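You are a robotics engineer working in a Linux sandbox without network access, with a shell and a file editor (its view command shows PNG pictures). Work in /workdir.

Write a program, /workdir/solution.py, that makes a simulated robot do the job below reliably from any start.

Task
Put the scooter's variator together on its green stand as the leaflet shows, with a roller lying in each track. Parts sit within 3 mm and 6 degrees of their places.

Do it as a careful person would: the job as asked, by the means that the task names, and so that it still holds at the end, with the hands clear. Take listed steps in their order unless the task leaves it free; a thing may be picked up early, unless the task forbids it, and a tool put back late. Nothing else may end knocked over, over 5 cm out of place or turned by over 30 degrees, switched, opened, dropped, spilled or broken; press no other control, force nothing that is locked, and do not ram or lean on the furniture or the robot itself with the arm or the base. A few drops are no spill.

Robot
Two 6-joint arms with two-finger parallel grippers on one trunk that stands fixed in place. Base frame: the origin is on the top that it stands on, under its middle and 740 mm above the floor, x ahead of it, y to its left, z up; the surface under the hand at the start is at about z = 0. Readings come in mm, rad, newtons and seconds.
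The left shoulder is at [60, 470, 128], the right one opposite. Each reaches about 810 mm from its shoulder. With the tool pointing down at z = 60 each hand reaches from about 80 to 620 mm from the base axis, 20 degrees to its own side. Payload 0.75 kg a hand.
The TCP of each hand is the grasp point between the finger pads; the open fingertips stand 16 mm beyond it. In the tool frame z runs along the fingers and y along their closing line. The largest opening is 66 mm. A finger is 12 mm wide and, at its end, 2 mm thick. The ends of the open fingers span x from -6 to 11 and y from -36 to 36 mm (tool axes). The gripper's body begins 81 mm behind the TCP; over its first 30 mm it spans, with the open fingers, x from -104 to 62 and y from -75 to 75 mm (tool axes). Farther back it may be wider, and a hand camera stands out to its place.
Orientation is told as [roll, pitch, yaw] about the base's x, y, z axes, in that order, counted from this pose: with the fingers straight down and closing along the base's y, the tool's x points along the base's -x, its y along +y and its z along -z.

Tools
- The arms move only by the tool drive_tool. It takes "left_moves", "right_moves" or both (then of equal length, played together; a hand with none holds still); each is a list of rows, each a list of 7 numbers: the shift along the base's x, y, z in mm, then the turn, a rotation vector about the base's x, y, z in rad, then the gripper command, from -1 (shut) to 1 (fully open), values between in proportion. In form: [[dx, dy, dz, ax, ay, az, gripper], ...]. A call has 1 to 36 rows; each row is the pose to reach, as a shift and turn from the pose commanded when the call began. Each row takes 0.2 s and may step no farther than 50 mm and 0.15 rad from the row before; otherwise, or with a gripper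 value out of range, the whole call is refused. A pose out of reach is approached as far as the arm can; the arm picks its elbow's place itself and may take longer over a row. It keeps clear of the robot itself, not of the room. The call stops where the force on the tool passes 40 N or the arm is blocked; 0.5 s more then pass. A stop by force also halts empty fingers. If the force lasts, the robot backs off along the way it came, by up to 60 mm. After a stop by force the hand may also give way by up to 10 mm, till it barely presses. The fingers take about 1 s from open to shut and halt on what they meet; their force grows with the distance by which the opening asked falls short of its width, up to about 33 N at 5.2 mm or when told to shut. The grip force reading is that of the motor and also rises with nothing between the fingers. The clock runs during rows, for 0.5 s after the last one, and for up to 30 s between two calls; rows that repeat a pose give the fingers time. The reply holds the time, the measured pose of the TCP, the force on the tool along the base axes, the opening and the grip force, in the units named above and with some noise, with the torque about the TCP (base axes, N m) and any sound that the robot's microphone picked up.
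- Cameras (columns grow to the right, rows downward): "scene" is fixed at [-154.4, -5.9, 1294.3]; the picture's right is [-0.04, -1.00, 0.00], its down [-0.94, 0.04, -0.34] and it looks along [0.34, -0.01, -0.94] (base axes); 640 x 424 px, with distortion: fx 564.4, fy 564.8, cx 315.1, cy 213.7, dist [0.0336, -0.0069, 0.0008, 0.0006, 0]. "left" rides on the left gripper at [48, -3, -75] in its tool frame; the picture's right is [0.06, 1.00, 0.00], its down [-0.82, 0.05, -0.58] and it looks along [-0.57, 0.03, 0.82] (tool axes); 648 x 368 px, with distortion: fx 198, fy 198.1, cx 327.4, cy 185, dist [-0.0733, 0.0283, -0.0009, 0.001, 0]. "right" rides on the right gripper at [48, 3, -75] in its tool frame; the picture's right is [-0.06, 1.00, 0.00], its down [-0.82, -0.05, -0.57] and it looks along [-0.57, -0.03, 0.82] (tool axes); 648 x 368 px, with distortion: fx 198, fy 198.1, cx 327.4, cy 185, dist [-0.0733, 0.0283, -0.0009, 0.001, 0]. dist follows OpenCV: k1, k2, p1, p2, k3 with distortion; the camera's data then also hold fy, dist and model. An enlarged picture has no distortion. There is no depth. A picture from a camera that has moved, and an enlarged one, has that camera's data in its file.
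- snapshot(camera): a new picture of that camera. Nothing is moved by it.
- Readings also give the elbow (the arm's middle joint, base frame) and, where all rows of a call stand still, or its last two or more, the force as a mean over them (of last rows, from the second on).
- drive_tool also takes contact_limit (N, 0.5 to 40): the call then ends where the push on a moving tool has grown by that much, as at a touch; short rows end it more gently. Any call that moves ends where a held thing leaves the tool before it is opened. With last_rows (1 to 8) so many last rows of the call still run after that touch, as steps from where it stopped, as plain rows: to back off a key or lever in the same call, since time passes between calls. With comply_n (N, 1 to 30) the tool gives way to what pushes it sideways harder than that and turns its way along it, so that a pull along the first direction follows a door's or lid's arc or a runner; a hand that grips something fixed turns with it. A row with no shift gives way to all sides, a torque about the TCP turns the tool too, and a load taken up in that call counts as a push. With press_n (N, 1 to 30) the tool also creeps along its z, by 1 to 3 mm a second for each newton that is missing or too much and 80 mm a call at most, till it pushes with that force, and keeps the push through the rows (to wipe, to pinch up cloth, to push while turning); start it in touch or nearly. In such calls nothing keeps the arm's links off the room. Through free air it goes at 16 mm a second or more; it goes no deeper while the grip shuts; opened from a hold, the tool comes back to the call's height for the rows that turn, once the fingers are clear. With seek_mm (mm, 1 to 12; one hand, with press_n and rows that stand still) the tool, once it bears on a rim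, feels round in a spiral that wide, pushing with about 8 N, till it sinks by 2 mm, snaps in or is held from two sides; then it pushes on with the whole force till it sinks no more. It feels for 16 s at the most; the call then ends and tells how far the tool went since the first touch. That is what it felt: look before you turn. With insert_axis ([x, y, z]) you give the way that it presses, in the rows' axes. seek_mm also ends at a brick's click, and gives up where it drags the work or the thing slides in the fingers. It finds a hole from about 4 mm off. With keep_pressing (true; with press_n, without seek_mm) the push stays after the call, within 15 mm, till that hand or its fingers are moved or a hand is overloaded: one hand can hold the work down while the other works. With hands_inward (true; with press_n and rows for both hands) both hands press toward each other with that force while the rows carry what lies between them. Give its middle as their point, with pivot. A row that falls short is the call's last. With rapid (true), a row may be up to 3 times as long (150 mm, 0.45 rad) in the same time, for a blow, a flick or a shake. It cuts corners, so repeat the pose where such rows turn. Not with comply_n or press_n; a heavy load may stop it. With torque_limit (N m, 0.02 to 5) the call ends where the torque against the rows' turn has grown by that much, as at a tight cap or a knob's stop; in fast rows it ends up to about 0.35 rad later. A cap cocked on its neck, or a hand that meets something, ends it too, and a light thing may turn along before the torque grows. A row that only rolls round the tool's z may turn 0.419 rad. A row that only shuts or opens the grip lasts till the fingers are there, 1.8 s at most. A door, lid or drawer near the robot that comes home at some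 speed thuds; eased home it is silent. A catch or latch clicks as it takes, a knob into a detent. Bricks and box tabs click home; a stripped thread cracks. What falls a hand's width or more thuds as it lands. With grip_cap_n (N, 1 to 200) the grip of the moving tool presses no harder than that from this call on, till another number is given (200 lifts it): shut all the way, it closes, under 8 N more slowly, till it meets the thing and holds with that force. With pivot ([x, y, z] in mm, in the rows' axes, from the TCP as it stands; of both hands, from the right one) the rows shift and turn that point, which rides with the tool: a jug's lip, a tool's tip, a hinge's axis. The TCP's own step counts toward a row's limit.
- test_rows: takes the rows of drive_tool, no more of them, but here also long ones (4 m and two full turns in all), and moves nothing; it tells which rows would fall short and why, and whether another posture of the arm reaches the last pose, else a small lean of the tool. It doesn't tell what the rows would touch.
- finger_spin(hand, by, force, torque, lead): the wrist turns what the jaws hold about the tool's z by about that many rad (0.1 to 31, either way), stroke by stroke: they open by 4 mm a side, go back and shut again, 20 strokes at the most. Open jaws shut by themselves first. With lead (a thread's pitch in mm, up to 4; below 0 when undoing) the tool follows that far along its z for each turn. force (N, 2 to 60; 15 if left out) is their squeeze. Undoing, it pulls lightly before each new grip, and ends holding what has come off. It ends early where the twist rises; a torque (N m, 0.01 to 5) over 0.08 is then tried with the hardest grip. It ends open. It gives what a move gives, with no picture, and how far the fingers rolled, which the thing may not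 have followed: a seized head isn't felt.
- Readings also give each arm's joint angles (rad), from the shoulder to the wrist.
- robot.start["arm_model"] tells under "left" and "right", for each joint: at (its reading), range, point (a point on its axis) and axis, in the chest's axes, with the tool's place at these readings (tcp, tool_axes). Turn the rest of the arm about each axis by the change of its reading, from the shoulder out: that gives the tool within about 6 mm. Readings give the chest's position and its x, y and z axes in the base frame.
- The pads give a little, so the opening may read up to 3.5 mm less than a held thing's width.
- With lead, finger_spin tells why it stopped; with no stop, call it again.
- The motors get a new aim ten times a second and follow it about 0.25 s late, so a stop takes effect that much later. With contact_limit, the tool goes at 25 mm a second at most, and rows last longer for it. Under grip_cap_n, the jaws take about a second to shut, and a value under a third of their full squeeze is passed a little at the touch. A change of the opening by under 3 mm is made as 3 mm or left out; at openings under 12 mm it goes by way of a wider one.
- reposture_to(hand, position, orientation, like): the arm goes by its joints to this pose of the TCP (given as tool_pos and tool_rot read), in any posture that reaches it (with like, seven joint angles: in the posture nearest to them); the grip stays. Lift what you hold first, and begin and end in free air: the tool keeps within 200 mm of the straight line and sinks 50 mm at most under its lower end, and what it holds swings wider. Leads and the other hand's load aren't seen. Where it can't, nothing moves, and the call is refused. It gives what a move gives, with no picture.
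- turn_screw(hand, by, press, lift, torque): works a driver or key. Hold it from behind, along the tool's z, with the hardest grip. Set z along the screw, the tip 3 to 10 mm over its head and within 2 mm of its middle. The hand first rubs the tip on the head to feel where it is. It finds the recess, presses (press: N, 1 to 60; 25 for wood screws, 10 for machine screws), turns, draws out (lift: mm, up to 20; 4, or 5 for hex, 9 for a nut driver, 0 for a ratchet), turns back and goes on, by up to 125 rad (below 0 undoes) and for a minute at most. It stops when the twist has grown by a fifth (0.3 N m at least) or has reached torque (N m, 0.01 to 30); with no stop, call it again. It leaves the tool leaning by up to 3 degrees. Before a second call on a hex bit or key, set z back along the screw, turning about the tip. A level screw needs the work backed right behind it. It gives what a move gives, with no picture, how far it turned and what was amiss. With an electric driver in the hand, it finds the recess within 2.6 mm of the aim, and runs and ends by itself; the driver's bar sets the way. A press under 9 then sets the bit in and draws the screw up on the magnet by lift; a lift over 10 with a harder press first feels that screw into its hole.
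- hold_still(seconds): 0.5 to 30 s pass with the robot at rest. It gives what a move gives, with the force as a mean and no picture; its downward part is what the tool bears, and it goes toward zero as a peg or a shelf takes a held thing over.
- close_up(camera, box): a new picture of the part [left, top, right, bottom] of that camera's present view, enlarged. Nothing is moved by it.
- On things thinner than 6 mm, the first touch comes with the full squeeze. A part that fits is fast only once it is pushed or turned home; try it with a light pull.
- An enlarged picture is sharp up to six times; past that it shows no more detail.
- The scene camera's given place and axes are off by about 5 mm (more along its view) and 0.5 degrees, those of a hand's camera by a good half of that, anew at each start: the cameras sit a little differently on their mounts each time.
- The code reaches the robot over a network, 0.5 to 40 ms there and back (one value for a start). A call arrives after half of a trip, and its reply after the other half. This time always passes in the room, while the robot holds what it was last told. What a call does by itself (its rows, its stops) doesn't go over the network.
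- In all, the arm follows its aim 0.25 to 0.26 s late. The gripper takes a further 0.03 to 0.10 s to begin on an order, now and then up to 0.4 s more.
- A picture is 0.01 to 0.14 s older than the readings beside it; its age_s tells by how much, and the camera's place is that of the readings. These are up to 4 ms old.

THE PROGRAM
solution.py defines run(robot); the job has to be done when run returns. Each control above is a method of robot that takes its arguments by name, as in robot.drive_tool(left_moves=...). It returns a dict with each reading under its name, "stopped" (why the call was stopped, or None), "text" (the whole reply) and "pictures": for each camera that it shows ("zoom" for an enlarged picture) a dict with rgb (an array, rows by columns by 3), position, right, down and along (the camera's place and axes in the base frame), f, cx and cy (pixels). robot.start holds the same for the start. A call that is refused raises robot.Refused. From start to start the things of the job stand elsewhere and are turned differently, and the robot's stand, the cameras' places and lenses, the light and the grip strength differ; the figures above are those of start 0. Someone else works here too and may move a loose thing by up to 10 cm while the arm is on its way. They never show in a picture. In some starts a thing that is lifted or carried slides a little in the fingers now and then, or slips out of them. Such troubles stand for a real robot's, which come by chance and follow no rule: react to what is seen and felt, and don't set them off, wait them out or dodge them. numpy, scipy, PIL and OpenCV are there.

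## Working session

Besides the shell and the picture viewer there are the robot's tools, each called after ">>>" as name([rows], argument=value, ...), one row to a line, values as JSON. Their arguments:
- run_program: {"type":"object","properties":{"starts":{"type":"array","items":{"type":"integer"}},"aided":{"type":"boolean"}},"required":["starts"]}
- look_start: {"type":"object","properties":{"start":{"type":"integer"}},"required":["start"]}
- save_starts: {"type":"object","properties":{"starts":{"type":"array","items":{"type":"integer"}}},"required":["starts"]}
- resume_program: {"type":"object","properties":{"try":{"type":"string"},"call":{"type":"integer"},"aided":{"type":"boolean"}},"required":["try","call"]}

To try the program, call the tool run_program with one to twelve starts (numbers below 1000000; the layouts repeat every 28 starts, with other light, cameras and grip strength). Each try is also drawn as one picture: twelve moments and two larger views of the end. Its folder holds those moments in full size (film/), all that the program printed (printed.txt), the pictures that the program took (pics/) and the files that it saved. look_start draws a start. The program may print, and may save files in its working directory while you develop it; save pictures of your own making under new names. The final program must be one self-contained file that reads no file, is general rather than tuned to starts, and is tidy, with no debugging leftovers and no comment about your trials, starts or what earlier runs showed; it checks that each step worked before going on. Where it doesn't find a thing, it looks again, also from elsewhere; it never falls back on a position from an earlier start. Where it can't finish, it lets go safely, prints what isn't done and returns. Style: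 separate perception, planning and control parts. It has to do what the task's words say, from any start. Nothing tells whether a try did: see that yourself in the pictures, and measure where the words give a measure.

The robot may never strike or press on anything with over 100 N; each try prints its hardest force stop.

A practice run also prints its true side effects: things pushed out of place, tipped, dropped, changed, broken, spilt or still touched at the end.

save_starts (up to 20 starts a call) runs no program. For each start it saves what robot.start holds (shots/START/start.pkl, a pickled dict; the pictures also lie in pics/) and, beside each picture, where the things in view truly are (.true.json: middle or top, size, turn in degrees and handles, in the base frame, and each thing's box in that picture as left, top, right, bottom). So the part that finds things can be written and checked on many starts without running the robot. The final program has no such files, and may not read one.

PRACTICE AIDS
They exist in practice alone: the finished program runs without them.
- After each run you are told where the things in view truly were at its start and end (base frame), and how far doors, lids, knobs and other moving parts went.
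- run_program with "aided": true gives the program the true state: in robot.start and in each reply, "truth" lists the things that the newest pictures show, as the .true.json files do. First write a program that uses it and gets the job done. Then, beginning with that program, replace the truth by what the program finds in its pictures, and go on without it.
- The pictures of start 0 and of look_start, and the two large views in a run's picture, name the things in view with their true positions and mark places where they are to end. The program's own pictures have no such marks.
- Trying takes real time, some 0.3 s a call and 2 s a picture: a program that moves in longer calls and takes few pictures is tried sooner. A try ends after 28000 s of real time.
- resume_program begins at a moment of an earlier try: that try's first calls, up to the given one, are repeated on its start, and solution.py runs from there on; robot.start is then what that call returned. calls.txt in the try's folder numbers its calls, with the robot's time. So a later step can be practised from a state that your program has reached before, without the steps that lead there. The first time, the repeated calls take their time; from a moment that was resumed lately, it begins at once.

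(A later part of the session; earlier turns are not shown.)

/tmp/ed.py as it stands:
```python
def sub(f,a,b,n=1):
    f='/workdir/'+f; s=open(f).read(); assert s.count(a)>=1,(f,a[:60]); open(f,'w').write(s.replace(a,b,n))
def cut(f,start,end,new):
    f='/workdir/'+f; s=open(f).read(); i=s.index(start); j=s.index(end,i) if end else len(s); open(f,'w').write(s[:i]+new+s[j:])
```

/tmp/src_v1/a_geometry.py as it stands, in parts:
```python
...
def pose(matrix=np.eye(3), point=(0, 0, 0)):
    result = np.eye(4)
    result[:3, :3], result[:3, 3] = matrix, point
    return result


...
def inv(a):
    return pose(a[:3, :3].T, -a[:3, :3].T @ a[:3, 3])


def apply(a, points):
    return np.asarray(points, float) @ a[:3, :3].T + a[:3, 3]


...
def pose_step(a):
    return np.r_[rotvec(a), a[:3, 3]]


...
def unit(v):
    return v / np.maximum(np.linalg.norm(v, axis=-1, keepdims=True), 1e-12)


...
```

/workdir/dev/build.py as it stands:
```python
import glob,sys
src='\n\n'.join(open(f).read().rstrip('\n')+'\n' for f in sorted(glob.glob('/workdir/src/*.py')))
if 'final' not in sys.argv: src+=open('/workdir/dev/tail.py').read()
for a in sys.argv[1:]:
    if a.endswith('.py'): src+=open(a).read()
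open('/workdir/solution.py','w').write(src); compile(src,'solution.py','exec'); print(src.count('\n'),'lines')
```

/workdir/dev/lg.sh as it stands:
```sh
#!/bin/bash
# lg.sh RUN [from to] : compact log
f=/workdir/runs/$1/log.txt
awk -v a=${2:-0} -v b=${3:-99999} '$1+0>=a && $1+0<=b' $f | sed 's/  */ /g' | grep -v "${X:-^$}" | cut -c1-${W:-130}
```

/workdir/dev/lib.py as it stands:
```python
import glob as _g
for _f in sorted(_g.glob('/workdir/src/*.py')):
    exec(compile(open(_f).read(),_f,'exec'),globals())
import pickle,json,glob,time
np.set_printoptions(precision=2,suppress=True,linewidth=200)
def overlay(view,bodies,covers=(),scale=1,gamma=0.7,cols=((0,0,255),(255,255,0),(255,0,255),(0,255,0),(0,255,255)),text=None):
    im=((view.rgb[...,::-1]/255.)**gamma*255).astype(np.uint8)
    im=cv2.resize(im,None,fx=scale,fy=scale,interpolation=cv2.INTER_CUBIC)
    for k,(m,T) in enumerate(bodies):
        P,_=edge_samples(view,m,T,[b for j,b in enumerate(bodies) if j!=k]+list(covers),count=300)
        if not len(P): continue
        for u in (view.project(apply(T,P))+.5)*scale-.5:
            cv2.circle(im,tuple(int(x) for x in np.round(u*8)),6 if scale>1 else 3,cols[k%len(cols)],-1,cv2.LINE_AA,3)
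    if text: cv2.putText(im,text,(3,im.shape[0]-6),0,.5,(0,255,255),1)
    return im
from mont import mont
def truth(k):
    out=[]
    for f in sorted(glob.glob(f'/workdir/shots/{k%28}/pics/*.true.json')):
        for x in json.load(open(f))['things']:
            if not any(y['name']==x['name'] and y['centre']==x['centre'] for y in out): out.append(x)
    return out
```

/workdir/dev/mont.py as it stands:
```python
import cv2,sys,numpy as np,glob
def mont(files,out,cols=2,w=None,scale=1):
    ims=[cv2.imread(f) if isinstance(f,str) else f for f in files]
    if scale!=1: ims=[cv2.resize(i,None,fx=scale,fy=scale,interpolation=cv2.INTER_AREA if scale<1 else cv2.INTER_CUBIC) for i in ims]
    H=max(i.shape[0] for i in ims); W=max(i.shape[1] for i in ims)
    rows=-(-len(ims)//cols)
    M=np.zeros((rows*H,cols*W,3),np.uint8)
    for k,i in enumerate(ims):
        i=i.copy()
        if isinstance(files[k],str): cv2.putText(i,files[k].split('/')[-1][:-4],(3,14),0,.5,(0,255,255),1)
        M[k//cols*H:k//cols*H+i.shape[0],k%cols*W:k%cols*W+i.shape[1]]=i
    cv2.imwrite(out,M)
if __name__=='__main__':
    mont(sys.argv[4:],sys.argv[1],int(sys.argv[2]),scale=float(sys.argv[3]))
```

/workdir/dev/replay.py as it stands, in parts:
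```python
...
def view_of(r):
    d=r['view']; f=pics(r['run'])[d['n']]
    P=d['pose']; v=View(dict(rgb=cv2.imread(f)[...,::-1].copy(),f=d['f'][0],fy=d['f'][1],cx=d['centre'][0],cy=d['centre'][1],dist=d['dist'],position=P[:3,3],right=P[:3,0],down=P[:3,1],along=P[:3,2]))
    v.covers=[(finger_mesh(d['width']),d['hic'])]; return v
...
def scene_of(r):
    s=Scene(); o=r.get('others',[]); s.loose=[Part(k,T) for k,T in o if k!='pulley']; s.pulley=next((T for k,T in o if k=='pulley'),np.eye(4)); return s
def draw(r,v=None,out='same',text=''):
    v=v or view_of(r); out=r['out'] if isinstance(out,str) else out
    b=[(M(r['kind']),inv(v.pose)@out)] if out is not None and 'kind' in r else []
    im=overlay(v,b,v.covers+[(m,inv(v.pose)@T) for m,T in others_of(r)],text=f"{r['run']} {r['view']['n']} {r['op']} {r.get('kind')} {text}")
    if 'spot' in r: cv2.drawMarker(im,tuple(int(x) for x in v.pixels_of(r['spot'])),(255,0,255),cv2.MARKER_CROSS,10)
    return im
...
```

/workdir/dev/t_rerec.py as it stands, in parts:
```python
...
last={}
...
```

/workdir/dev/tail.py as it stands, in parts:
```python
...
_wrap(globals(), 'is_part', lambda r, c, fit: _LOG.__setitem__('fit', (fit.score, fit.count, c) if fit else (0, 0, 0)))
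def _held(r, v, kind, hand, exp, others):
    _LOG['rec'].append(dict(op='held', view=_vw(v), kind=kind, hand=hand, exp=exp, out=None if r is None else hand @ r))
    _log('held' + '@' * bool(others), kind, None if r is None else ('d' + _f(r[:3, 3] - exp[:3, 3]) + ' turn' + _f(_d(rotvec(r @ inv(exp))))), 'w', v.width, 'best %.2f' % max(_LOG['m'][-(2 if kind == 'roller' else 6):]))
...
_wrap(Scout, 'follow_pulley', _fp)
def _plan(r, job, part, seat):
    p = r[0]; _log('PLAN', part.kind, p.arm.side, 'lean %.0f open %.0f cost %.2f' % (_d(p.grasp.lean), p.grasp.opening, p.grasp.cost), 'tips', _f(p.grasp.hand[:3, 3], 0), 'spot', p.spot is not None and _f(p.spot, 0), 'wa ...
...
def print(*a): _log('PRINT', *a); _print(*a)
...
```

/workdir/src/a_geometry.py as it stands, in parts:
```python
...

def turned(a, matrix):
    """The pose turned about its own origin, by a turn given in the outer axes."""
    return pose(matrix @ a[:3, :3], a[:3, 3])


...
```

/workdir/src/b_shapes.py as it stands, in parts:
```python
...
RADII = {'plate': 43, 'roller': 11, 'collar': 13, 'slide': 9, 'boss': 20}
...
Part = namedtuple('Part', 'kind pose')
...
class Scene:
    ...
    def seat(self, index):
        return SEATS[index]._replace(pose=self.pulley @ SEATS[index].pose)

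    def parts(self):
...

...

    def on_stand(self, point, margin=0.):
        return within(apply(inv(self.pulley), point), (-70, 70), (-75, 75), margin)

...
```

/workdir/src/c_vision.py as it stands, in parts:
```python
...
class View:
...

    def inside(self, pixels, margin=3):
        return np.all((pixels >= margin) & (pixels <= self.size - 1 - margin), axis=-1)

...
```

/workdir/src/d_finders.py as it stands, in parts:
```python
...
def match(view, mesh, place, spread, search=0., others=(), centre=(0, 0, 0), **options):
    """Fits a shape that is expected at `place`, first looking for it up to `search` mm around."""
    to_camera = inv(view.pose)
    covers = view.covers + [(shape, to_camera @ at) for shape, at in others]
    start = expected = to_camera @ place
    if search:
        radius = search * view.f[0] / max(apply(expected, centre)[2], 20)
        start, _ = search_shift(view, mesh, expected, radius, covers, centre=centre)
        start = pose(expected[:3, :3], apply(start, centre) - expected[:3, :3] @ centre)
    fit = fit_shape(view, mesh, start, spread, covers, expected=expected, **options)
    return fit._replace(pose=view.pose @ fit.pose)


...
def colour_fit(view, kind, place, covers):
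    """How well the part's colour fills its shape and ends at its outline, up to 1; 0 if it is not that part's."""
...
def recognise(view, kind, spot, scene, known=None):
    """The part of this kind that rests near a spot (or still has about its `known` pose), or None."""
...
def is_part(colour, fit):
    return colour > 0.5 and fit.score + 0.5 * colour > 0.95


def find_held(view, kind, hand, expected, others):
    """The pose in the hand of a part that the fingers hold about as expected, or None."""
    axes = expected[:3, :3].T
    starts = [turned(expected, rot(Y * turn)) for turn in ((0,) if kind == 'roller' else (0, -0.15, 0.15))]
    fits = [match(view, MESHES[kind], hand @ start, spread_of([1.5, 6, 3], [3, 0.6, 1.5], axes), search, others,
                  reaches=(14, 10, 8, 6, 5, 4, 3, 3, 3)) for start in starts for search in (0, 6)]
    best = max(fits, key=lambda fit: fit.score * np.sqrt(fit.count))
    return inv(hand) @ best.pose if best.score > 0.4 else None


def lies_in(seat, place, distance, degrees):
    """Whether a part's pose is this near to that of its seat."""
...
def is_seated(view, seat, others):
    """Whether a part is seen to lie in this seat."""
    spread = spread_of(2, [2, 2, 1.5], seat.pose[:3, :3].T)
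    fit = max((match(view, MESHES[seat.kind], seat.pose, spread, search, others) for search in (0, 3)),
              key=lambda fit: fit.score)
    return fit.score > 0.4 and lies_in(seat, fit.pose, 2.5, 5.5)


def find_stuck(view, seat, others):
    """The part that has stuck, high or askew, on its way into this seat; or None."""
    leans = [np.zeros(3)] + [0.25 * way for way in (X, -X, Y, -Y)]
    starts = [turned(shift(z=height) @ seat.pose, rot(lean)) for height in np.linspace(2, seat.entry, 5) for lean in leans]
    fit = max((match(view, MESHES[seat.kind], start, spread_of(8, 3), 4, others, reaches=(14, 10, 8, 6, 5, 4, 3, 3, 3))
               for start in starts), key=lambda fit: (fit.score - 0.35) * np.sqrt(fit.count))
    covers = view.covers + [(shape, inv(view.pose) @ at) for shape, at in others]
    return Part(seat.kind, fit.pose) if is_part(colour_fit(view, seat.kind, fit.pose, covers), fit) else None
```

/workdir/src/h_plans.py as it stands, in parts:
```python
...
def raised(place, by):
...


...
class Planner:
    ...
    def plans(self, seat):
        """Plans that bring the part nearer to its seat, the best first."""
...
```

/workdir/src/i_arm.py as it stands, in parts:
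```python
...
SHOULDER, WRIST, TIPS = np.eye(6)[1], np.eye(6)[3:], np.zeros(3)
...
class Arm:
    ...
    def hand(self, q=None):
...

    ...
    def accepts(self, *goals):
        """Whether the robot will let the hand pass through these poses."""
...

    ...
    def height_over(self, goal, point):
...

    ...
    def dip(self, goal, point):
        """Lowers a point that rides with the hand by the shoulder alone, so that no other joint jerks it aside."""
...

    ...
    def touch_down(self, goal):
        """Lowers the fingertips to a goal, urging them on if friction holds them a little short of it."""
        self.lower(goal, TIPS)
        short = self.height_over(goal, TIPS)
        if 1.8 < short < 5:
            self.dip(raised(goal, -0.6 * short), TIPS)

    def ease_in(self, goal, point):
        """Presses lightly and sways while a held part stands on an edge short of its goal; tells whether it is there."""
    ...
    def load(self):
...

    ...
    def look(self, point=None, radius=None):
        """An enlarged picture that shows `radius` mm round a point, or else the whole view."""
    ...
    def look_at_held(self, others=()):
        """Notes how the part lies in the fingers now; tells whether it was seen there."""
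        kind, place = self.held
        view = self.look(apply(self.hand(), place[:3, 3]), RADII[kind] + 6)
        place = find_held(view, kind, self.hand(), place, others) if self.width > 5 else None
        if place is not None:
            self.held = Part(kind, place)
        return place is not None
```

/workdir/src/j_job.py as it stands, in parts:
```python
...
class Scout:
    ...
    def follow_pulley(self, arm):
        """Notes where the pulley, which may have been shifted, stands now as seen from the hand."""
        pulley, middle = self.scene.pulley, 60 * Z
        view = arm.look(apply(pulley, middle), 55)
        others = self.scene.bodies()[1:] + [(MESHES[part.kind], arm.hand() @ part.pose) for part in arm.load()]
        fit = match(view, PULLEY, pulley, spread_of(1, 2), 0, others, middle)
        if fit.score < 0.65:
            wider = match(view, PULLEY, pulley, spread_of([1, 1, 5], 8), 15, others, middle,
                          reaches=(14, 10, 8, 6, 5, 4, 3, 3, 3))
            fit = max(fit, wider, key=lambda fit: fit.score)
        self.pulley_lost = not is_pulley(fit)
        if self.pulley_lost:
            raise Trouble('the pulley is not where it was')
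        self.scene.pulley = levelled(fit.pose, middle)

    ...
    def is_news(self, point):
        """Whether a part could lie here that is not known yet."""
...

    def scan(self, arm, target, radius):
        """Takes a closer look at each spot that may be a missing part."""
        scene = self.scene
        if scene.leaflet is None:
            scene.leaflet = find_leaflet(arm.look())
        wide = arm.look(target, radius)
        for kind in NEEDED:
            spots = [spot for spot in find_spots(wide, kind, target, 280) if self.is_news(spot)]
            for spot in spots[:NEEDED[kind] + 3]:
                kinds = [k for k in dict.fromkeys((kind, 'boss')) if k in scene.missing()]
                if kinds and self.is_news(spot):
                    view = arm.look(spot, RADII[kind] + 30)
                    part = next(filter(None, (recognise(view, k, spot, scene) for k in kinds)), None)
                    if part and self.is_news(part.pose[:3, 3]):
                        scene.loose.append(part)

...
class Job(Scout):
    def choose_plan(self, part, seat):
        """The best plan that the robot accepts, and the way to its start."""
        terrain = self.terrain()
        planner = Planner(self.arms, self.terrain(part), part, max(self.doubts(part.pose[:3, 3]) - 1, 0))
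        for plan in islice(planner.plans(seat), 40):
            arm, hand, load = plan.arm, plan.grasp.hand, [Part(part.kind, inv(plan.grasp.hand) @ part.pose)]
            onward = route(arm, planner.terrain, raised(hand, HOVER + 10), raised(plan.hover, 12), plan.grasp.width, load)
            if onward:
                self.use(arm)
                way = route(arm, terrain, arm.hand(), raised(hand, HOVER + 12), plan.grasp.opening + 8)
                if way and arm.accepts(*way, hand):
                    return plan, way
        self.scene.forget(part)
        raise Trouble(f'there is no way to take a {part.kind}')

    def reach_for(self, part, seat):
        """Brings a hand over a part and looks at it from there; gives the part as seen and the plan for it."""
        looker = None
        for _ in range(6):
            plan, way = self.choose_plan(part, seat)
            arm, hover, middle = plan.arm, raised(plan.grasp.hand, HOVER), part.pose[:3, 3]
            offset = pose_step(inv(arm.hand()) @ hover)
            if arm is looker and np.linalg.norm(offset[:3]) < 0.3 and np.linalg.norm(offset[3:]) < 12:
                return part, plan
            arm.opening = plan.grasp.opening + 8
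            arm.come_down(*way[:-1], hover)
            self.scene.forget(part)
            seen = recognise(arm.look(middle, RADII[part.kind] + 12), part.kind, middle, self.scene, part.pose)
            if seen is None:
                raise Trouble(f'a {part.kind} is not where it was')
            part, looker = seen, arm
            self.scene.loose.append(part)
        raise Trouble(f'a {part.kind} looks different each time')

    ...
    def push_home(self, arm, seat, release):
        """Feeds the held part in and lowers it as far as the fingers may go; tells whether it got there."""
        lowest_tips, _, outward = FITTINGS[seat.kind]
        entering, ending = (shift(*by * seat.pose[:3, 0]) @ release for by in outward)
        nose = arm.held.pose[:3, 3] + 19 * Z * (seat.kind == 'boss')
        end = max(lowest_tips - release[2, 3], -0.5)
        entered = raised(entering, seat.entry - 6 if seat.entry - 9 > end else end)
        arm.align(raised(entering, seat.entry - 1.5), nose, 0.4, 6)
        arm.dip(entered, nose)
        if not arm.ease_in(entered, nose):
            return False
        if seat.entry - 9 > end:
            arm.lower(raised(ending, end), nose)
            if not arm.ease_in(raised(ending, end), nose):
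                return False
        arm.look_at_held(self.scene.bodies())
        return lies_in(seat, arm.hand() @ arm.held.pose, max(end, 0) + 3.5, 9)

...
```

```bash
cd /workdir/dev; python - <<'E'
from ed import *
f='src/d_finders.py'
sub('src/c_vision.py','''    def inside(self, pixels''','''    def covers_with(self, bodies):
        return self.covers + [(mesh, inv(self.pose) @ place) for mesh, place in bodies]

    def inside(self, pixels''')
sub(f,'''    to_camera = inv(view.pose)
    covers = view.covers + [(shape, to_camera @ at) for shape, at in others]
    start = expected = to_camera @ place
''','''    covers = view.covers_with(others)
    start = expected = inv(view.pose) @ place
''')
sub(f,"    covers = view.covers + [(shape, to_camera @ at) for shape, at in others]\n    scale","    covers = view.covers_with(others)\n    scale")
sub(f,'''    covers = view.covers + [(shape, inv(view.pose) @ at) for shape, at in others]
    return Part(seat.kind, fit.pose) if is_part(colour_fit(view, seat.kind, fit.pose, covers), fit) else None''','''    colour = colour_fit(view, seat.kind, fit.pose, view.covers_with(others))
    return Part(seat.kind, fit.pose) if is_part(colour, fit) else None''')
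sub(f,"    return fit.score > 0.4 and lies_in(seat, fit.pose, 2.5, 5.5)","""    coloured = seat.kind == 'boss' or colour_fit(view, seat.kind, fit.pose, view.covers_with(others)) > 0.4
    return coloured and fit.score > 0.52 and lies_in(seat, fit.pose, 2.5, 5.5)""")
sub(f,'def find_held(view, kind, hand, expected, others):','def find_held(view, kind, hand, expected, others, radius):')
sub(f,"for start in starts for search in (0, 6)]","for start in starts for search in (0, radius)]")
sub(f,'"""The pose in the hand of a part that the fingers hold about as expected, or None."""','"""The pose in the hand of a part that the fingers hold up to `radius` mm off what is expected, or None."""')
f='src/i_arm.py'
cut(f,"        kind, place = self.held\n        view = self.look(apply",None,'''        kind, expected = self.held
        for radius in (6, 15) * (self.width > 5):
            view = self.look(apply(self.hand(), expected[:3, 3]), RADII[kind] + radius)
            place = find_held(view, kind, self.hand(), expected, others, radius)
            if place is not None:
                self.held = Part(kind, place)
                return True
        return False
''')
sub(f,'''        short = self.height_over(goal, TIPS)
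        if 1.8 < short < 5:
            self.dip(raised(goal, -0.6 * short), TIPS)''','''        short = self.height_over(goal, TIPS)
        if 1.8 < short < 8:
            self.dip(raised(goal, -min(0.6 * short, 2.5)), TIPS)''')
f='src/j_job.py'
sub(f,"view = arm.look(apply(pulley, middle), 55)","view = arm.look(apply(pulley, middle), max([55] + [2 * RADII[part.kind] for part in arm.load()]))")
sub(f,'''            if not arm.ease_in(raised(ending, end), nose):
                return False
''','''            arm.ease_in(raised(ending, end), nose)
''')
sub(f,'''    def choose_plan(self, part, seat):
        """The best plan that the robot accepts, and the way to its start."""''','''    def choose_plan(self, part, seat, approved=None):
        """The best plan that the robot accepts, or has `approved` before, and the way to its start."""''')
sub(f,"islice(planner.plans(seat), 40)","islice(planner.plans(seat), 60)")
sub(f,"                if way and arm.accepts(*way, hand):","""                known = approved and approved.arm is arm and is_near(hand, approved.grasp.hand, 3, 0.1)
                if way and (known or arm.accepts(*way, hand)):""")
sub(f,'''        looker = None
        for _ in range(6):
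            plan, way = self.choose_plan(part, seat)
''','''        last = None
        for _ in range(6):
            plan, way = self.choose_plan(part, seat, last)
''')
sub(f,'''            offset = pose_step(inv(arm.hand()) @ hover)
            if arm is looker and np.linalg.norm(offset[:3]) < 0.3 and np.linalg.norm(offset[3:]) < 12:
''','''            if last and last.arm is arm and is_near(arm.hand(), hover, 12, 0.3):
''')
sub(f,"part, looker = seen, arm","part, last = seen, plan")
sub('src/a_geometry.py','''def turned(a, matrix):''','''def is_near(a, b, distance, angle):
    step = pose_step(inv(a) @ b)
    return np.linalg.norm(step[3:]) < distance and np.linalg.norm(step[:3]) < angle


def turned(a, matrix):''')
sub(f,'''                    if part and self.is_news(part.pose[:3, 3]):
''','''                    if part and self.is_news(part.pose[:3, 3]) and not scene.is_in_line(part, view.pose[:3, 3]):
''')
sub('src/b_shapes.py','''    def on_stand(self''','''    def is_in_line(self, part, eye):
        """Whether, seen from here, the part lies where a known one of its kind does."""
        ray = unit(part.pose[:3, 3] - eye)
        return any(other.kind == part.kind and np.linalg.norm(np.cross(ray, other.pose[:3, 3] - eye)) < 7
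                   for other in self.parts())

    def on_stand(self''')
sub('dev/tail.py',"def _held(r, v, kind, hand, exp, others):","def _held(r, v, kind, hand, exp, others, rad):")
sub('dev/tail.py',"def _plan(r, job, part, seat):","def _plan(r, job, part, seat, *a):")
E
(OMP_NUM_THREADS=1 python t_rerec.py 021_start102 021_start105 021_start109 -q > /tmp/o1 2>&1 &  OMP_NUM_THREADS=1 python t_rerec.py 021_start86 021_start90 020_start32 020_start48 020_start83 -q >/tmp/o2 2>&1; wait); cat /tmp/o1 /tmp/o2 | cut -c1-120
```

```text
021_start102 16 boss   exp 1 got 0 sc 0.49 n 266 col 0.80 t 0.2 <<<< 
021_start102 37 collar   exp 0 got 1 sc 0.78 n 438 col 0.96 t 0.2 <<<< [ 132.66 -150.39   12.49]
021_start105 360 slide H exp 1 got 0 sc 0.11 n 447 col 0.00 t 0.5 <<<< 
021_start105 367 slide   exp 0 got 1 sc 0.88 n 297 col 0.99 t 0.4 <<<< [ 67.61 445.72   6.92]
021_start109 23 roller   exp 1 got 0 sc 0.81 n 192 col 0.00 t 0.2 <<<< 
021_start109 31 plate   exp 1 got 0 sc 0.24 n 378 col 0.00 t 0.2 <<<< 
021_start90 23 roller   exp 1 got 0 sc 0.47 n 218 col 0.00 t 0.2 <<<< 
021_start90 32 plate   exp 1 got 0 sc 0.33 n 363 col 0.00 t 0.2 <<<< 
020_start32 24 slide   exp 1 got 0 sc 0.81 n 74 col 0.00 t 0.3 <<<< 
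020_start48 21 roller   exp 1 got 0 sc 0.49 n 229 col 0.82 t 0.2 <<<< 
020_start48 32 plate   exp 1 got 0 sc 0.18 n 355 col 0.00 t 0.2 <<<< 
020_start83 28 plate   exp 1 got 0 sc 0.26 n 409 col 0.00 t 0.2 <<<< 
```

```bash
cd /workdir; python dev/build.py; cd dev; OMP_NUM_THREADS=1 python t_plan.py 18 25
```

```text
1918 lines
18: b r r r r r-10 L-30 r R+45 s L s R+20 s p c | 10s
25: b r+20 r r+40 r-10 r-30 L r s L s L s p c | 10s
```

>>> run_program(starts=[113,120,123,126,127,130,137,129])

```text
start 113: the program ran to its end; ended at 554 s after 380 calls; force stops 0; side effects: none; picture: runs/022_start113/film.png
truly, at the start (base frame, mm): pulley boss middle [136.0, -41.0, 19.0], turned -134.0 degrees; roller weight middle [308.0, -76.0, 18.0], turned -45.0 degrees; roller weight middle [122.0, 36.0, 9.0], turned -18.0 degrees; roller weight middle [331.0, 91.0, 18.0], turned 0.0 degrees; roller weight middle [102.0, -85.0, 9.0], turned -157.0 degrees; roller weight middle [290.0, 68.0, 18.0], turned -34.0 degrees; slide piece middle [342.0, -4.0, 17.0], turned 112.0 degrees; slide piece middle [426.0, 105.0, 17.0], turned -126.0 degrees; slide piece middle [458.0, 44.0, 17.0], turned -104.0 degrees; ramp plate middle [310.0, -395.0, 23.0], turned -90.0 degrees; thrust collar middle [464.0, -75.0, 13.0], turned 69.0 degrees; variator pulley middle [325.0, -180.0, 47.0], turned -90.0 degrees; variator job board middle [340.0, -180.0, 15.0], turned -90.0 degrees; leaflet middle [603.0, -186.0, 133.0], turned -91.0 degrees
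truly, at the end (base frame, mm): roller weight middle [313.0, -159.0, 54.0], turned -60.0 degrees; roller weight middle [337.0, -201.0, 54.0], turned -61.0 degrees; roller weight middle [312.0, -201.0, 54.0], turned 60.0 degrees; slide piece middle [355.0, -162.0, 62.0], turned 30.0 degrees; slide piece middle [325.0, -215.0, 62.0], turned -90.0 degrees; slide piece middle [295.0, -162.0, 62.0], turned 152.0 degrees; ramp plate middle [325.0, -179.0, 69.0], turned -90.0 degrees; thrust collar middle [325.0, -180.0, 78.0], turned 69.0 degrees; variator pulley middle [325.0, -180.0, 47.0], turned -90.0 degrees; variator job board middle [340.0, -180.0, 15.0], turned -90.0 degrees; yellow cloth middle [304.0, -678.0, 20.0], its own corners [[371.0, -580.0, 1.0], [299.0, -641.0, 1.0], [166.0, -679.0, 1.0], [406.0, -753.0, 1.0]], 32% lying open; leaflet middle [603.0, -186.0, 133.0], turned -91.0 degrees
Setback: the fingers do not get round a slide
Setback: the fingers do not get round a slide
Setback: the fingers do not get round a slide
The variator is put together.

start 120: the program ran to its end; ended at 590 s after 399 calls; force stops 0; side effects: none; picture: runs/022_start120/film.png
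truly, at the start (base frame, mm): pulley boss middle [170.0, 24.0, 19.0], turned 159.0 degrees; roller weight middle [75.0, -36.0, 9.0], turned -2.0 degrees; roller weight middle [284.0, 115.0, 18.0], turned -94.0 degrees; roller weight middle [250.0, 175.0, 18.0], turned -90.0 degrees; roller weight middle [150.0, -185.0, 9.0], turned 125.0 degrees; roller weight middle [240.0, 23.0, 18.0], turned -71.0 degrees; roller weight middle [345.0, 172.0, 18.0], turned 120.0 degrees; slide piece middle [458.0, -68.0, 17.0], turned -169.0 degrees; slide piece middle [468.0, 86.0, 17.0], turned 157.0 degrees; slide piece middle [428.0, 106.0, 17.0], turned -83.0 degrees; ramp plate middle [310.0, -295.0, 23.0], turned -90.0 degrees; thrust collar middle [428.0, -206.0, 13.0], turned -176.0 degrees; variator pulley middle [325.0, -80.0, 47.0], turned -90.0 degrees; variator job board middle [340.0, -80.0, 15.0], turned -90.0 degrees; leaflet middle [603.0, -129.0, 133.0], turned -89.0 degrees
truly, at the end (base frame, mm): roller weight middle [301.0, -80.0, 54.0], turned -180.0 degrees; roller weight middle [313.0, -58.0, 54.0], turned -60.0 degrees; roller weight middle [338.0, -102.0, 54.0], turned -60.0 degrees; slide piece middle [355.0, -62.0, 62.0], turned 30.0 degrees; slide piece middle [325.0, -115.0, 62.0], turned -90.0 degrees; slide piece middle [294.0, -63.0, 62.0], turned 151.0 degrees; ramp plate middle [325.0, -80.0, 69.0], turned -90.0 degrees; thrust collar middle [325.0, -80.0, 78.0], turned -145.0 degrees; yellow cloth middle [304.0, -578.0, 20.0], its own corners [[371.0, -480.0, 1.0], [299.0, -541.0, 1.0], [166.0, -579.0, 1.0], [406.0, -653.0, 1.0]], 32% lying open; variator pulley middle [325.0, -80.0, 47.0], turned -90.0 degrees; variator job board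 middle [340.0, -80.0, 15.0], turned -90.0 degrees; leaflet middle [603.0, -129.0, 133.0], turned -89.0 degrees
Setback: a roller is not where it was
The variator is put together.

start 123: the program ran to its end; ended at 573 s after 396 calls; force stops 0; side effects: none; picture: runs/022_start123/film.png
truly, at the start (base frame, mm): pulley boss middle [288.0, -76.0, 28.0], turned -23.0 degrees; roller weight middle [216.0, -263.0, 18.0], turned -6.0 degrees; roller weight middle [169.0, -226.0, 9.0], turned 86.0 degrees; roller weight middle [247.0, 104.0, 18.0], turned 170.0 degrees; roller weight middle [60.0, -100.0, 9.0], turned -65.0 degrees; roller weight middle [127.0, -128.0, 9.0], turned -130.0 degrees; roller weight middle [315.0, 75.0, 18.0], turned -90.0 degrees; slide piece middle [369.0, -282.0, 17.0], turned 112.0 degrees; slide piece middle [453.0, -5.0, 17.0], turned 116.0 degrees; slide piece middle [405.0, 59.0, 17.0], turned 77.0 degrees; ramp plate middle [310.0, -395.0, 23.0], turned -90.0 degrees; thrust collar middle [437.0, -355.0, 13.0], turned 64.0 degrees; variator pulley middle [325.0, -180.0, 47.0], turned -90.0 degrees; variator job board middle [340.0, -180.0, 15.0], turned -90.0 degrees; leaflet middle [591.0, -232.0, 133.0], turned -89.0 degrees
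truly, at the end (base frame, mm): pulley boss middle [325.0, -180.0, 44.0], turned -19.0 degrees; roller weight middle [349.0, -180.0, 54.0], turned 0.0 degrees; roller weight middle [337.0, -158.0, 54.0], turned 60.0 degrees; roller weight middle [337.0, -202.0, 54.0], turned 120.0 degrees; roller weight middle [313.0, -159.0, 54.0], turned -61.0 degrees; roller weight middle [313.0, -201.0, 54.0], turned -120.0 degrees; slide piece middle [355.0, -163.0, 62.0], turned 30.0 degrees; slide piece middle [294.0, -163.0, 62.0], turned 150.0 degrees; slide piece middle [325.0, -215.0, 62.0], turned -90.0 degrees; ramp plate middle [325.0, -180.0, 69.0], turned -91.0 degrees; thrust collar middle [325.0, -180.0, 78.0], turned 94.0 degrees; variator pulley middle [325.0, -180.0, 47.0], turned -90.0 degrees; variator job board middle [340.0, -180.0, 15.0], turned -90.0 degrees; yellow cloth middle [304.0, -677.0, 20.0], its own corners [[372.0, -580.0, 1.0], [300.0, -641.0, 1.0], [166.0, -679.0, 1.0], [406.0, -753.0, 1.0]], 32% lying open; leaflet middle [591.0, -232.0, 133.0], turned -89.0 degrees
Setback: a slide is not where it was
The variator is put together.

start 126: the program ran to its end; ended at 590 s after 398 calls; force stops 0; side effects: none; picture: runs/022_start126/film.png
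truly, at the start (base frame, mm): pulley boss middle [155.0, -262.0, 19.0], turned 58.0 degrees; roller weight middle [183.0, -82.0, 9.0], turned 115.0 degrees; roller weight middle [126.0, 98.0, 9.0], turned -16.0 degrees; roller weight middle [280.0, 146.0, 18.0], turned -114.0 degrees; roller weight middle [185.0, 73.0, 9.0], turned 178.0 degrees; roller weight middle [315.0, 65.0, 18.0], turned -90.0 degrees; roller weight middle [342.0, 155.0, 18.0], turned 34.0 degrees; slide piece middle [451.0, -40.0, 17.0], turned -38.0 degrees; slide piece middle [442.0, 255.0, 8.0], turned -120.0 degrees; slide piece middle [484.0, 124.0, 6.0], turned -100.0 degrees; ramp plate middle [310.0, -345.0, 23.0], turned -90.0 degrees; thrust collar middle [410.0, -291.0, 13.0], turned 52.0 degrees; variator pulley middle [325.0, -130.0, 47.0], turned -90.0 degrees; variator job board middle [340.0, -130.0, 15.0], turned -90.0 degrees; leaflet middle [613.0, -152.0, 133.0], turned -87.0 degrees
truly, at the end (base frame, mm): pulley boss middle [325.0, -130.0, 44.0], turned 56.0 degrees; roller weight middle [350.0, -131.0, 54.0], turned 0.0 degrees; roller weight middle [313.0, -109.0, 54.0], turned -60.0 degrees; roller weight middle [312.0, -151.0, 54.0], turned -120.0 degrees; roller weight middle [337.0, -108.0, 54.0], turned -120.0 degrees; roller weight middle [301.0, -130.0, 54.0], turned 180.0 degrees; roller weight middle [337.0, -151.0, 54.0], turned 120.0 degrees; slide piece middle [355.0, -113.0, 62.0], turned 30.0 degrees; slide piece middle [325.0, -165.0, 62.0], turned -90.0 degrees; slide piece middle [294.0, -113.0, 62.0], turned 150.0 degrees; ramp plate middle [325.0, -130.0, 69.0], turned -90.0 degrees; thrust collar middle [325.0, -130.0, 78.0], turned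 81.0 degrees; yellow cloth middle [304.0, -627.0, 20.0], its own corners [[372.0, -530.0, 1.0], [299.0, -591.0, 1.0], [166.0, -629.0, 1.0], [406.0, -703.0, 1.0]], 32% lying open; variator pulley middle [325.0, -130.0, 47.0], turned -90.0 degrees; variator job board middle [340.0, -130.0, 15.0], turned -90.0 degrees; leaflet middle [613.0, -152.0, 133.0], turned -87.0 degrees
The variator is put together.

start 127: the program ran to its end; ended at 555 s after 380 calls; force stops 0; side effects: none; picture: runs/022_start127/film.png
truly, at the start (base frame, mm): pulley boss middle [103.0, -96.0, 19.0], turned 137.0 degrees; roller weight middle [216.0, -140.0, 18.0], turned -22.0 degrees; roller weight middle [208.0, -242.0, 18.0], turned 51.0 degrees; roller weight middle [250.0, 125.0, 18.0], turned -90.0 degrees; roller weight middle [217.0, 24.0, 18.0], turned -160.0 degrees; roller weight middle [290.0, 55.0, 18.0], turned -66.0 degrees; roller weight middle [208.0, 135.0, 18.0], turned -108.0 degrees; slide piece middle [371.0, -20.0, 17.0], turned -163.0 degrees; slide piece middle [371.0, 128.0, 17.0], turned 65.0 degrees; slide piece middle [509.0, 183.0, 8.0], turned 39.0 degrees; ramp plate middle [310.0, -345.0, 23.0], turned -90.0 degrees; thrust collar middle [451.0, -109.0, 13.0], turned 80.0 degrees; variator pulley middle [325.0, -130.0, 47.0], turned -90.0 degrees; variator job board middle [340.0, -130.0, 15.0], turned -90.0 degrees; leaflet middle [612.0, -71.0, 133.0], turned -95.0 degrees
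truly, at the end (base frame, mm): roller weight middle [337.0, -108.0, 54.0], turned 60.0 degrees; roller weight middle [350.0, -130.0, 54.0], turned 0.0 degrees; roller weight middle [313.0, -150.0, 54.0], turned -120.0 degrees; roller weight middle [312.0, -108.0, 54.0], turned -60.0 degrees; roller weight middle [300.0, -130.0, 54.0], turned 0.0 degrees; roller weight middle [338.0, -151.0, 54.0], turned -58.0 degrees; slide piece middle [356.0, -112.0, 62.0], turned 30.0 degrees; slide piece middle [294.0, -112.0, 62.0], turned 150.0 degrees; slide piece middle [325.0, -165.0, 62.0], turned -90.0 degrees; ramp plate middle [325.0, -130.0, 69.0], turned -90.0 degrees; thrust collar middle [325.0, -130.0, 78.0], turned 75.0 degrees; yellow cloth middle [304.0, -627.0, 20.0], its own corners [[372.0, -530.0, 1.0], [299.0, -591.0, 1.0], [166.0, -629.0, 1.0], [406.0, -703.0, 1.0]], 32% lying open; variator pulley middle [325.0, -130.0, 47.0], turned -90.0 degrees; variator job board middle [340.0, -130.0, 15.0], turned -90.0 degrees
Setback: there is no way to take a roller
The variator is put together.

start 130: the program ran to its end; ended at 1591 s after 1313 calls; force stops 0; side effects: none; picture: runs/022_start130/film.png
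truly, at the start (base frame, mm): pulley boss middle [214.0, -93.0, 28.0], turned 89.0 degrees; roller weight middle [283.0, -29.0, 18.0], turned 115.0 degrees; roller weight middle [210.0, -245.0, 18.0], turned 158.0 degrees; roller weight middle [283.0, 67.0, 18.0], turned -38.0 degrees; roller weight middle [213.0, -3.0, 18.0], turned 121.0 degrees; roller weight middle [245.0, 47.0, 18.0], turned 87.0 degrees; roller weight middle [320.0, 102.0, 18.0], turned 138.0 degrees; slide piece middle [491.0, -86.0, 6.0], turned 177.0 degrees; slide piece middle [470.0, -1.0, 17.0], turned -153.0 degrees; slide piece middle [363.0, 65.0, 17.0], turned 85.0 degrees; ramp plate middle [310.0, -395.0, 23.0], turned -90.0 degrees; thrust collar middle [463.0, -331.0, 13.0], turned 145.0 degrees; variator pulley middle [325.0, -180.0, 47.0], turned -90.0 degrees; variator job board middle [340.0, -180.0, 15.0], turned -90.0 degrees; leaflet middle [611.0, -193.0, 133.0], turned -92.0 degrees
truly, at the end (base frame, mm): pulley boss middle [325.0, -180.0, 44.0], turned 81.0 degrees; roller weight middle [312.0, -158.0, 54.0], turned 120.0 degrees; roller weight middle [350.0, -180.0, 54.0], turned -180.0 degrees; roller weight middle [313.0, -202.0, 54.0], turned -121.0 degrees; roller weight middle [337.0, -159.0, 54.0], turned 60.0 degrees; roller weight middle [300.0, -180.0, 54.0], turned 0.0 degrees; roller weight middle [338.0, -202.0, 54.0], turned -60.0 degrees; slide piece middle [324.0, -305.0, 15.0], turned 37.0 degrees; slide piece middle [294.0, -162.0, 62.0], turned 150.0 degrees; slide piece middle [356.0, -162.0, 62.0], turned 30.0 degrees; ramp plate middle [310.0, -395.0, 23.0], turned -90.0 degrees; thrust collar middle [463.0, -331.0, 13.0], turned 145.0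 degrees; variator pulley middle [325.0, -180.0, 47.0], turned -90.0 degrees; variator job board middle [340.0, -180.0, 15.0], turned -90.0 degrees; yellow cloth middle [304.0, -678.0, 20.0], its own corners [[371.0, -580.0, 1.0], [299.0, -641.0, 1.0], [166.0, -679.0, 1.0], [406.0, -753.0, 1.0]], 32% lying open; leaflet middle [611.0, -193.0, 133.0], turned -92.0 degrees
Setback: a slide is not where it was
Setback: a slide is not where it was
Setback: a slide is not where it was
Setback: a slide is not where it was
Setback: a slide is not where it was
Setback: there is no way to take a slide
No loose slide is in sight.
Setback: a slide is not seen in its seat
Setback: there is no way to take a slide
Setback: a slide is not where it was
Setback: a slide is not where it was
Setback: a slide is not where it was
Not done; still to be fitted: slide, plate, collar

start 137: the program ran to its end; ended at 629 s after 413 calls; force stops 0; side effects: none; picture: runs/022_start137/film.png
truly, at the start (base frame, mm): pulley boss middle [183.0, -266.0, 28.0], turned -85.0 degrees; roller weight middle [57.0, 23.0, 9.0], turned -5.0 degrees; roller weight middle [105.0, 46.0, 9.0], turned 48.0 degrees; roller weight middle [126.0, 208.0, 9.0], turned 102.0 degrees; roller weight middle [171.0, -71.0, 18.0], turned -139.0 degrees; roller weight middle [66.0, -80.0, 9.0], turned -115.0 degrees; roller weight middle [290.0, 187.0, 18.0], turned -157.0 degrees; slide piece middle [411.0, -70.0, 17.0], turned -130.0 degrees; slide piece middle [358.0, 144.0, 17.0], turned -81.0 degrees; slide piece middle [325.0, 300.0, 8.0], turned -18.0 degrees; ramp plate middle [260.0, -295.0, 23.0], turned -90.0 degrees; thrust collar middle [364.0, -217.0, 13.0], turned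 86.0 degrees; variator pulley middle [275.0, -80.0, 47.0], turned -90.0 degrees; variator job board middle [290.0, -80.0, 15.0], turned -90.0 degrees; leaflet middle [566.0, -85.0, 133.0], turned -91.0 degrees
truly, at the end (base frame, mm): roller weight middle [263.0, -58.0, 54.0], turned -60.0 degrees; roller weight middle [288.0, -102.0, 54.0], turned -60.0 degrees; slide piece middle [306.0, -62.0, 62.0], turned 30.0 degrees; slide piece middle [244.0, -62.0, 62.0], turned 150.0 degrees; slide piece middle [275.0, -115.0, 62.0], turned -90.0 degrees; ramp plate middle [275.0, -80.0, 69.0], turned -90.0 degrees; thrust collar middle [275.0, -80.0, 78.0], turned 119.0 degrees; yellow cloth middle [254.0, -578.0, 20.0], its own corners [[321.0, -480.0, 1.0], [249.0, -541.0, 1.0], [116.0, -579.0, 1.0], [356.0, -653.0, 1.0]], 32% lying open; variator pulley middle [275.0, -80.0, 47.0], turned -90.0 degrees; variator job board middle [290.0, -80.0, 15.0], turned -90.0 degrees; leaflet middle [566.0, -85.0, 133.0], turned -91.0 degrees
The variator is put together.

start 129: the program ran to its end; ended at 549 s after 390 calls; force stops 0; side effects: none; picture: runs/022_start129/film.png
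truly, at the start (base frame, mm): pulley boss middle [284.0, -66.0, 28.0], turned -9.0 degrees; roller weight middle [183.0, -41.0, 9.0], turned -69.0 degrees; roller weight middle [229.0, -258.0, 18.0], turned 136.0 degrees; roller weight middle [325.0, 139.0, 9.0], turned -177.0 degrees; roller weight middle [215.0, -202.0, 18.0], turned -35.0 degrees; roller weight middle [265.0, 13.0, 18.0], turned 165.0 degrees; roller weight middle [312.0, 108.0, 18.0], turned -102.0 degrees; slide piece middle [428.0, -86.0, 17.0], turned -113.0 degrees; slide piece middle [387.0, 51.0, 17.0], turned 31.0 degrees; slide piece middle [428.0, 79.0, 17.0], turned -62.0 degrees; ramp plate middle [310.0, -395.0, 23.0], turned -90.0 degrees; thrust collar middle [423.0, -292.0, 13.0], turned 75.0 degrees; variator pulley middle [325.0, -180.0, 47.0], turned -90.0 degrees; variator job board middle [340.0, -180.0, 15.0], turned -90.0 degrees; leaflet middle [622.0, -93.0, 133.0], turned -91.0 degrees
truly, at the end (base frame, mm): pulley boss middle [325.0, -180.0, 44.0], turned -8.0 degrees; roller weight middle [312.0, -158.0, 54.0], turned -60.0 degrees; roller weight middle [350.0, -180.0, 54.0], turned 0.0 degrees; roller weight middle [337.0, -200.0, 54.0], turned 120.0 degrees; roller weight middle [337.0, -158.0, 54.0], turned 60.0 degrees; roller weight middle [300.0, -180.0, 54.0], turned 0.0 degrees; roller weight middle [313.0, -201.0, 54.0], turned -119.0 degrees; slide piece middle [356.0, -162.0, 62.0], turned 30.0 degrees; slide piece middle [295.0, -162.0, 62.0], turned 150.0 degrees; slide piece middle [325.0, -215.0, 62.0], turned -90.0 degrees; ramp plate middle [325.0, -180.0, 69.0], turned -91.0 degrees; thrust collar middle [325.0, -180.0, 78.0], turned 105.0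 degrees; variator pulley middle [325.0, -180.0, 47.0], turned -90.0 degrees; variator job board middle [340.0, -180.0, 15.0], turned -90.0 degrees; yellow cloth middle [304.0, -677.0, 20.0], its own corners [[372.0, -580.0, 1.0], [300.0, -641.0, 1.0], [166.0, -679.0, 1.0], [406.0, -753.0, 1.0]], 32% lying open
Setback: a slide is not where it was
The variator is put together.
```

```bash
cd /workdir; X='trim\|test_rows\| down\|align\|pulley\|rec .*None' dev/lg.sh 022_start130 310 460 | grep -v "HOME\|seat\|dip\|held@" | head -70
```

```text
328 435 grip 66.0 -> 66.1
346 451 rec slide (-15,-124,14) -> (-11.4,-121.4,15.6) z(0.5,-0.9,-0.0) yaw 44 fit 0.84 174 col 0.98
347 451 PLAN slide right lean -40 open 22 cost 1.29 tips (-12,-121,14) spot (-7,-126,9) way 1
349 461 hov slide (-11,-121,16) -> (-9.6,-125.7,15.8) z(0.5,-0.9,-0.1) yaw 30 fit 0.74 439 col 0.79
350 461 PLAN slide right lean 45 open 23 cost 2.54 tips (-6,-132,16) spot (-7,-126,9) way 2
352 472 hov slide (-10,-126,16) -> None fit 0.71 649 col 0.42
352 472 PRINT Setback: a slide is not where it was
357 480 grip 66.0 -> 66.1
415 536 rec slide (-15,-124,14) -> (-11.6,-121.5,15.7) z(-0.5,0.9,-0.0) yaw 8 fit 0.70 190 col 0.98
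416 536 PLAN slide right lean 0 open 22 cost 0.46 tips (-12,-121,14) spot (41,-127,9) way 1
418 542 hov slide (-12,-121,16) -> (-8.5,-125.0,14.3) z(-0.5,0.9,-0.1) yaw -66 fit 0.64 474 col 0.63
419 542 PLAN slide right lean 0 open 22 cost 0.36 tips (-8,-125,13) spot (53,-128,9) way 1
422 553 lower (0.2,-0.6,-0.3) z 12.5 F (3,1,-0)
423 554 grip 0.0 -> 10.4
426 563 held slide d(-0.4,0.0,-0.6) turn(-0.2,-1.4,0.0) w 10.4 best 0.63
427 565 lower (-0.3,-0.2,0.4) z 13.0 F (-0,-0,-1)
428 566 grip 18.1 -> 18.3
430 567 PLAN slide right lean -40 open 22 cost 0.88 tips (52,-127,14) spot (-7,-126,9) way 1
432 572 hov slide (52,-128,15) -> None fit 0.78 451 col 0.00
432 572 PRINT Setback: a slide is not where it was
437 580 grip 66.0 -> 66.1
439 580 rec slide (47,-130,14) -> (51.1,-126.6,16.4) z(-0.4,0.9,-0.0) yaw -31 fit 0.79 234 col 0.86
440 580 PLAN slide right lean 0 open 22 cost 0.32 tips (51,-127,15) spot (-7,-126,9) way 1
442 588 hov slide (51,-127,16) -> (51.7,-127.3,14.5) z(-0.4,0.9,-0.0) yaw -54 fit 0.84 457 col 0.90
442 588 PLAN slide right lean 0 open 22 cost 0.36 tips (52,-127,13) spot (-7,-126,9) way 1
444 596 lower (-0.8,-1.1,-0.2) z 12.8 F (-5,-3,-1)
445 597 grip 0.0 -> 10.4
448 605 held slide d(0.4,-0.0,-0.1) turn(0.2,1.2,0.2) w 10.4 best 0.71
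449 607 lower (1.5,0.4,0.6) z 13.8 F (3,1,-2)
450 608 grip 18.1 -> 18.3
456 610 PLAN slide right lean 45 open 22 cost 1.76 tips (-6,-127,16) spot (-7,-126,9) way 1
458 616 hov slide (-6,-126,15) -> None fit 0.74 629 col 0.41
458 616 PRINT Setback: a slide is not where it was
```

```bash
cd /workdir; X='trim\|test_rows\| down\|align\|pulley\|rec .*None' dev/lg.sh 022_start130 215 328 | grep -v "HOME\|seat\|dip\|held@" | head -40; cat > dev/t_view.py <<'E'
from replay import *
import lib
last={}
_ip=lib.is_part
def ip(c,f): last['c'],last['f']=c,f; return _ip(c,f)
lib.is_part=ip
ims=[]
for a in sys.argv[1:]:
    run,ns=a.split(':'); R=load(run)
    for n in map(int,ns.split(',')):
        r=[r for r in R if r['view']['n']==n][0]; v=view_of(r)
        p=lib.recognise(v,r['kind'],r['spot'],scene_of(r),r['known']); f=last['f']
        print(n,p is not None,'%.2f %d %.2f'%(f.score,f.count,last['c']),f.pose[:3,3],'x',f.pose[:3,0],'z',f.pose[:3,2])
        ims.append(draw(r,v,f.pose))
mont(ims,'/tmp/a.png',3,scale=0.8)
E
cd dev; OMP_NUM_THREADS=1 python t_view.py 022_start130:349,352,418,432,442,458
```

```text
215 275 held roller d(-0.0,-0.0,-0.1) turn(0.0,1.9,0.2) w 13.0 best 0.84
220 282 grip 16.4 -> 15.9
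225 287 PLAN roller left lean -30 open 29 cost 1.64 tips (-5,282,11) spot (-168,166,0) way 1
227 293 hov roller (-1,287,12) -> (-2.1,285.3,17.5) z(0.7,0.7,-0.0) yaw 144 fit 0.88 599 col 0.99
228 293 PLAN roller left lean -30 open 29 cost 1.24 tips (-5,282,15) spot (-168,166,0) way 2
230 300 lower (0.1,-0.1,-0.8) z 13.8 F (2,-3,-1)
231 301 grip 0.0 -> 16.8
234 307 held roller d(0.6,0.0,-0.8) turn(-0.2,0.6,0.1) w 16.8 best 0.75
235 309 lower (-0.2,-0.3,0.5) z 5.0 F (-4,10,-1)
236 310 grip 25.0 -> 24.6
239 316 PLAN roller right lean 0 open 25 cost 0.15 tips (-168,166,12) spot False way 1
241 320 hov roller (-168,166,9) -> (-167.8,167.5,10.3) z(-0.9,0.4,0.0) yaw 145 fit 0.91 372 col 0.82
241 320 PLAN roller right lean 0 open 25 cost 0.01 tips (-168,167,13) spot False way 1
244 330 lower (-0.6,-1.2,-0.8) z 12.5 F (-0,-1,-1)
245 331 grip 0.0 -> 13.0
248 336 held roller d(0.2,-0.0,-0.9) turn(0.9,3.1,-0.1) w 13.0 best 0.85
251 338 held roller d(-0.0,-0.0,-0.1) turn(-0.1,10.5,0.3) w 13.0 best 0.82
258 350 grip 16.4 -> 15.9
262 352 PLAN slide right lean 0 open 22 cost 0.37 tips (168,93,4) spot (-7,-126,9) way 1
264 357 hov slide (168,93,6) -> (168.6,89.4,6.1) z(1.0,-0.1,-0.0) yaw -162 fit 0.73 459 col 0.69
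265 357 PLAN slide right lean -10 open 22 cost 0.42 tips (169,89,5) spot (-7,-126,9) way 1
268 366 lower (2.0,-0.2,1.1) z 5.7 F (0,0,-2)
270 370 grip 0.0 -> 10.4
273 376 held slide d(-3.4,0.2,5.0) turn(1.3,-0.7,0.8) w 10.4 best 0.74
274 378 lower (-0.7,-0.2,0.2) z 19.0 F (-1,-1,-0)
275 379 grip 18.1 -> 18.3
279 380 PLAN slide right lean 45 open 22 cost 1.24 tips (-9,-125,14) spot (-7,-126,9) way 1
281 386 hov slide (-8,-126,15) -> None fit 0.67 628 col 0.43
281 386 PRINT Setback: a slide is not where it was
286 396 grip 66.0 -> 66.1
328 435 grip 66.0 -> 66.1
349 True 0.74 439 0.79 [  -9.63 -125.68   15.84] x [0.86 0.51 0.02] z [ 0.51 -0.86 -0.09]
352 False 0.71 649 0.42 [  -7.89 -123.99   16.08] x [ 0.02  0.01 -1.  ] z [ 0.51 -0.86  0.  ]
418 True 0.64 474 0.63 [  -8.49 -124.99   14.33] x [ 0.03 -0.06 -1.  ] z [-0.51  0.86 -0.06]
432 False 0.78 451 0.00 [  52.07 -125.58   14.18] x [ 0.04 -0.01 -1.  ] z [-0.43  0.9  -0.03]
442 True 0.84 457 0.90 [  51.74 -127.35   14.48] x [ 0. -0. -1.] z [-0.43  0.9  -0.  ]
458 False 0.74 629 0.41 [  -4.54 -123.53   15.93] x [ 0.02  0.   -1.  ] z [ 0.01 -1.   -0.  ]
```

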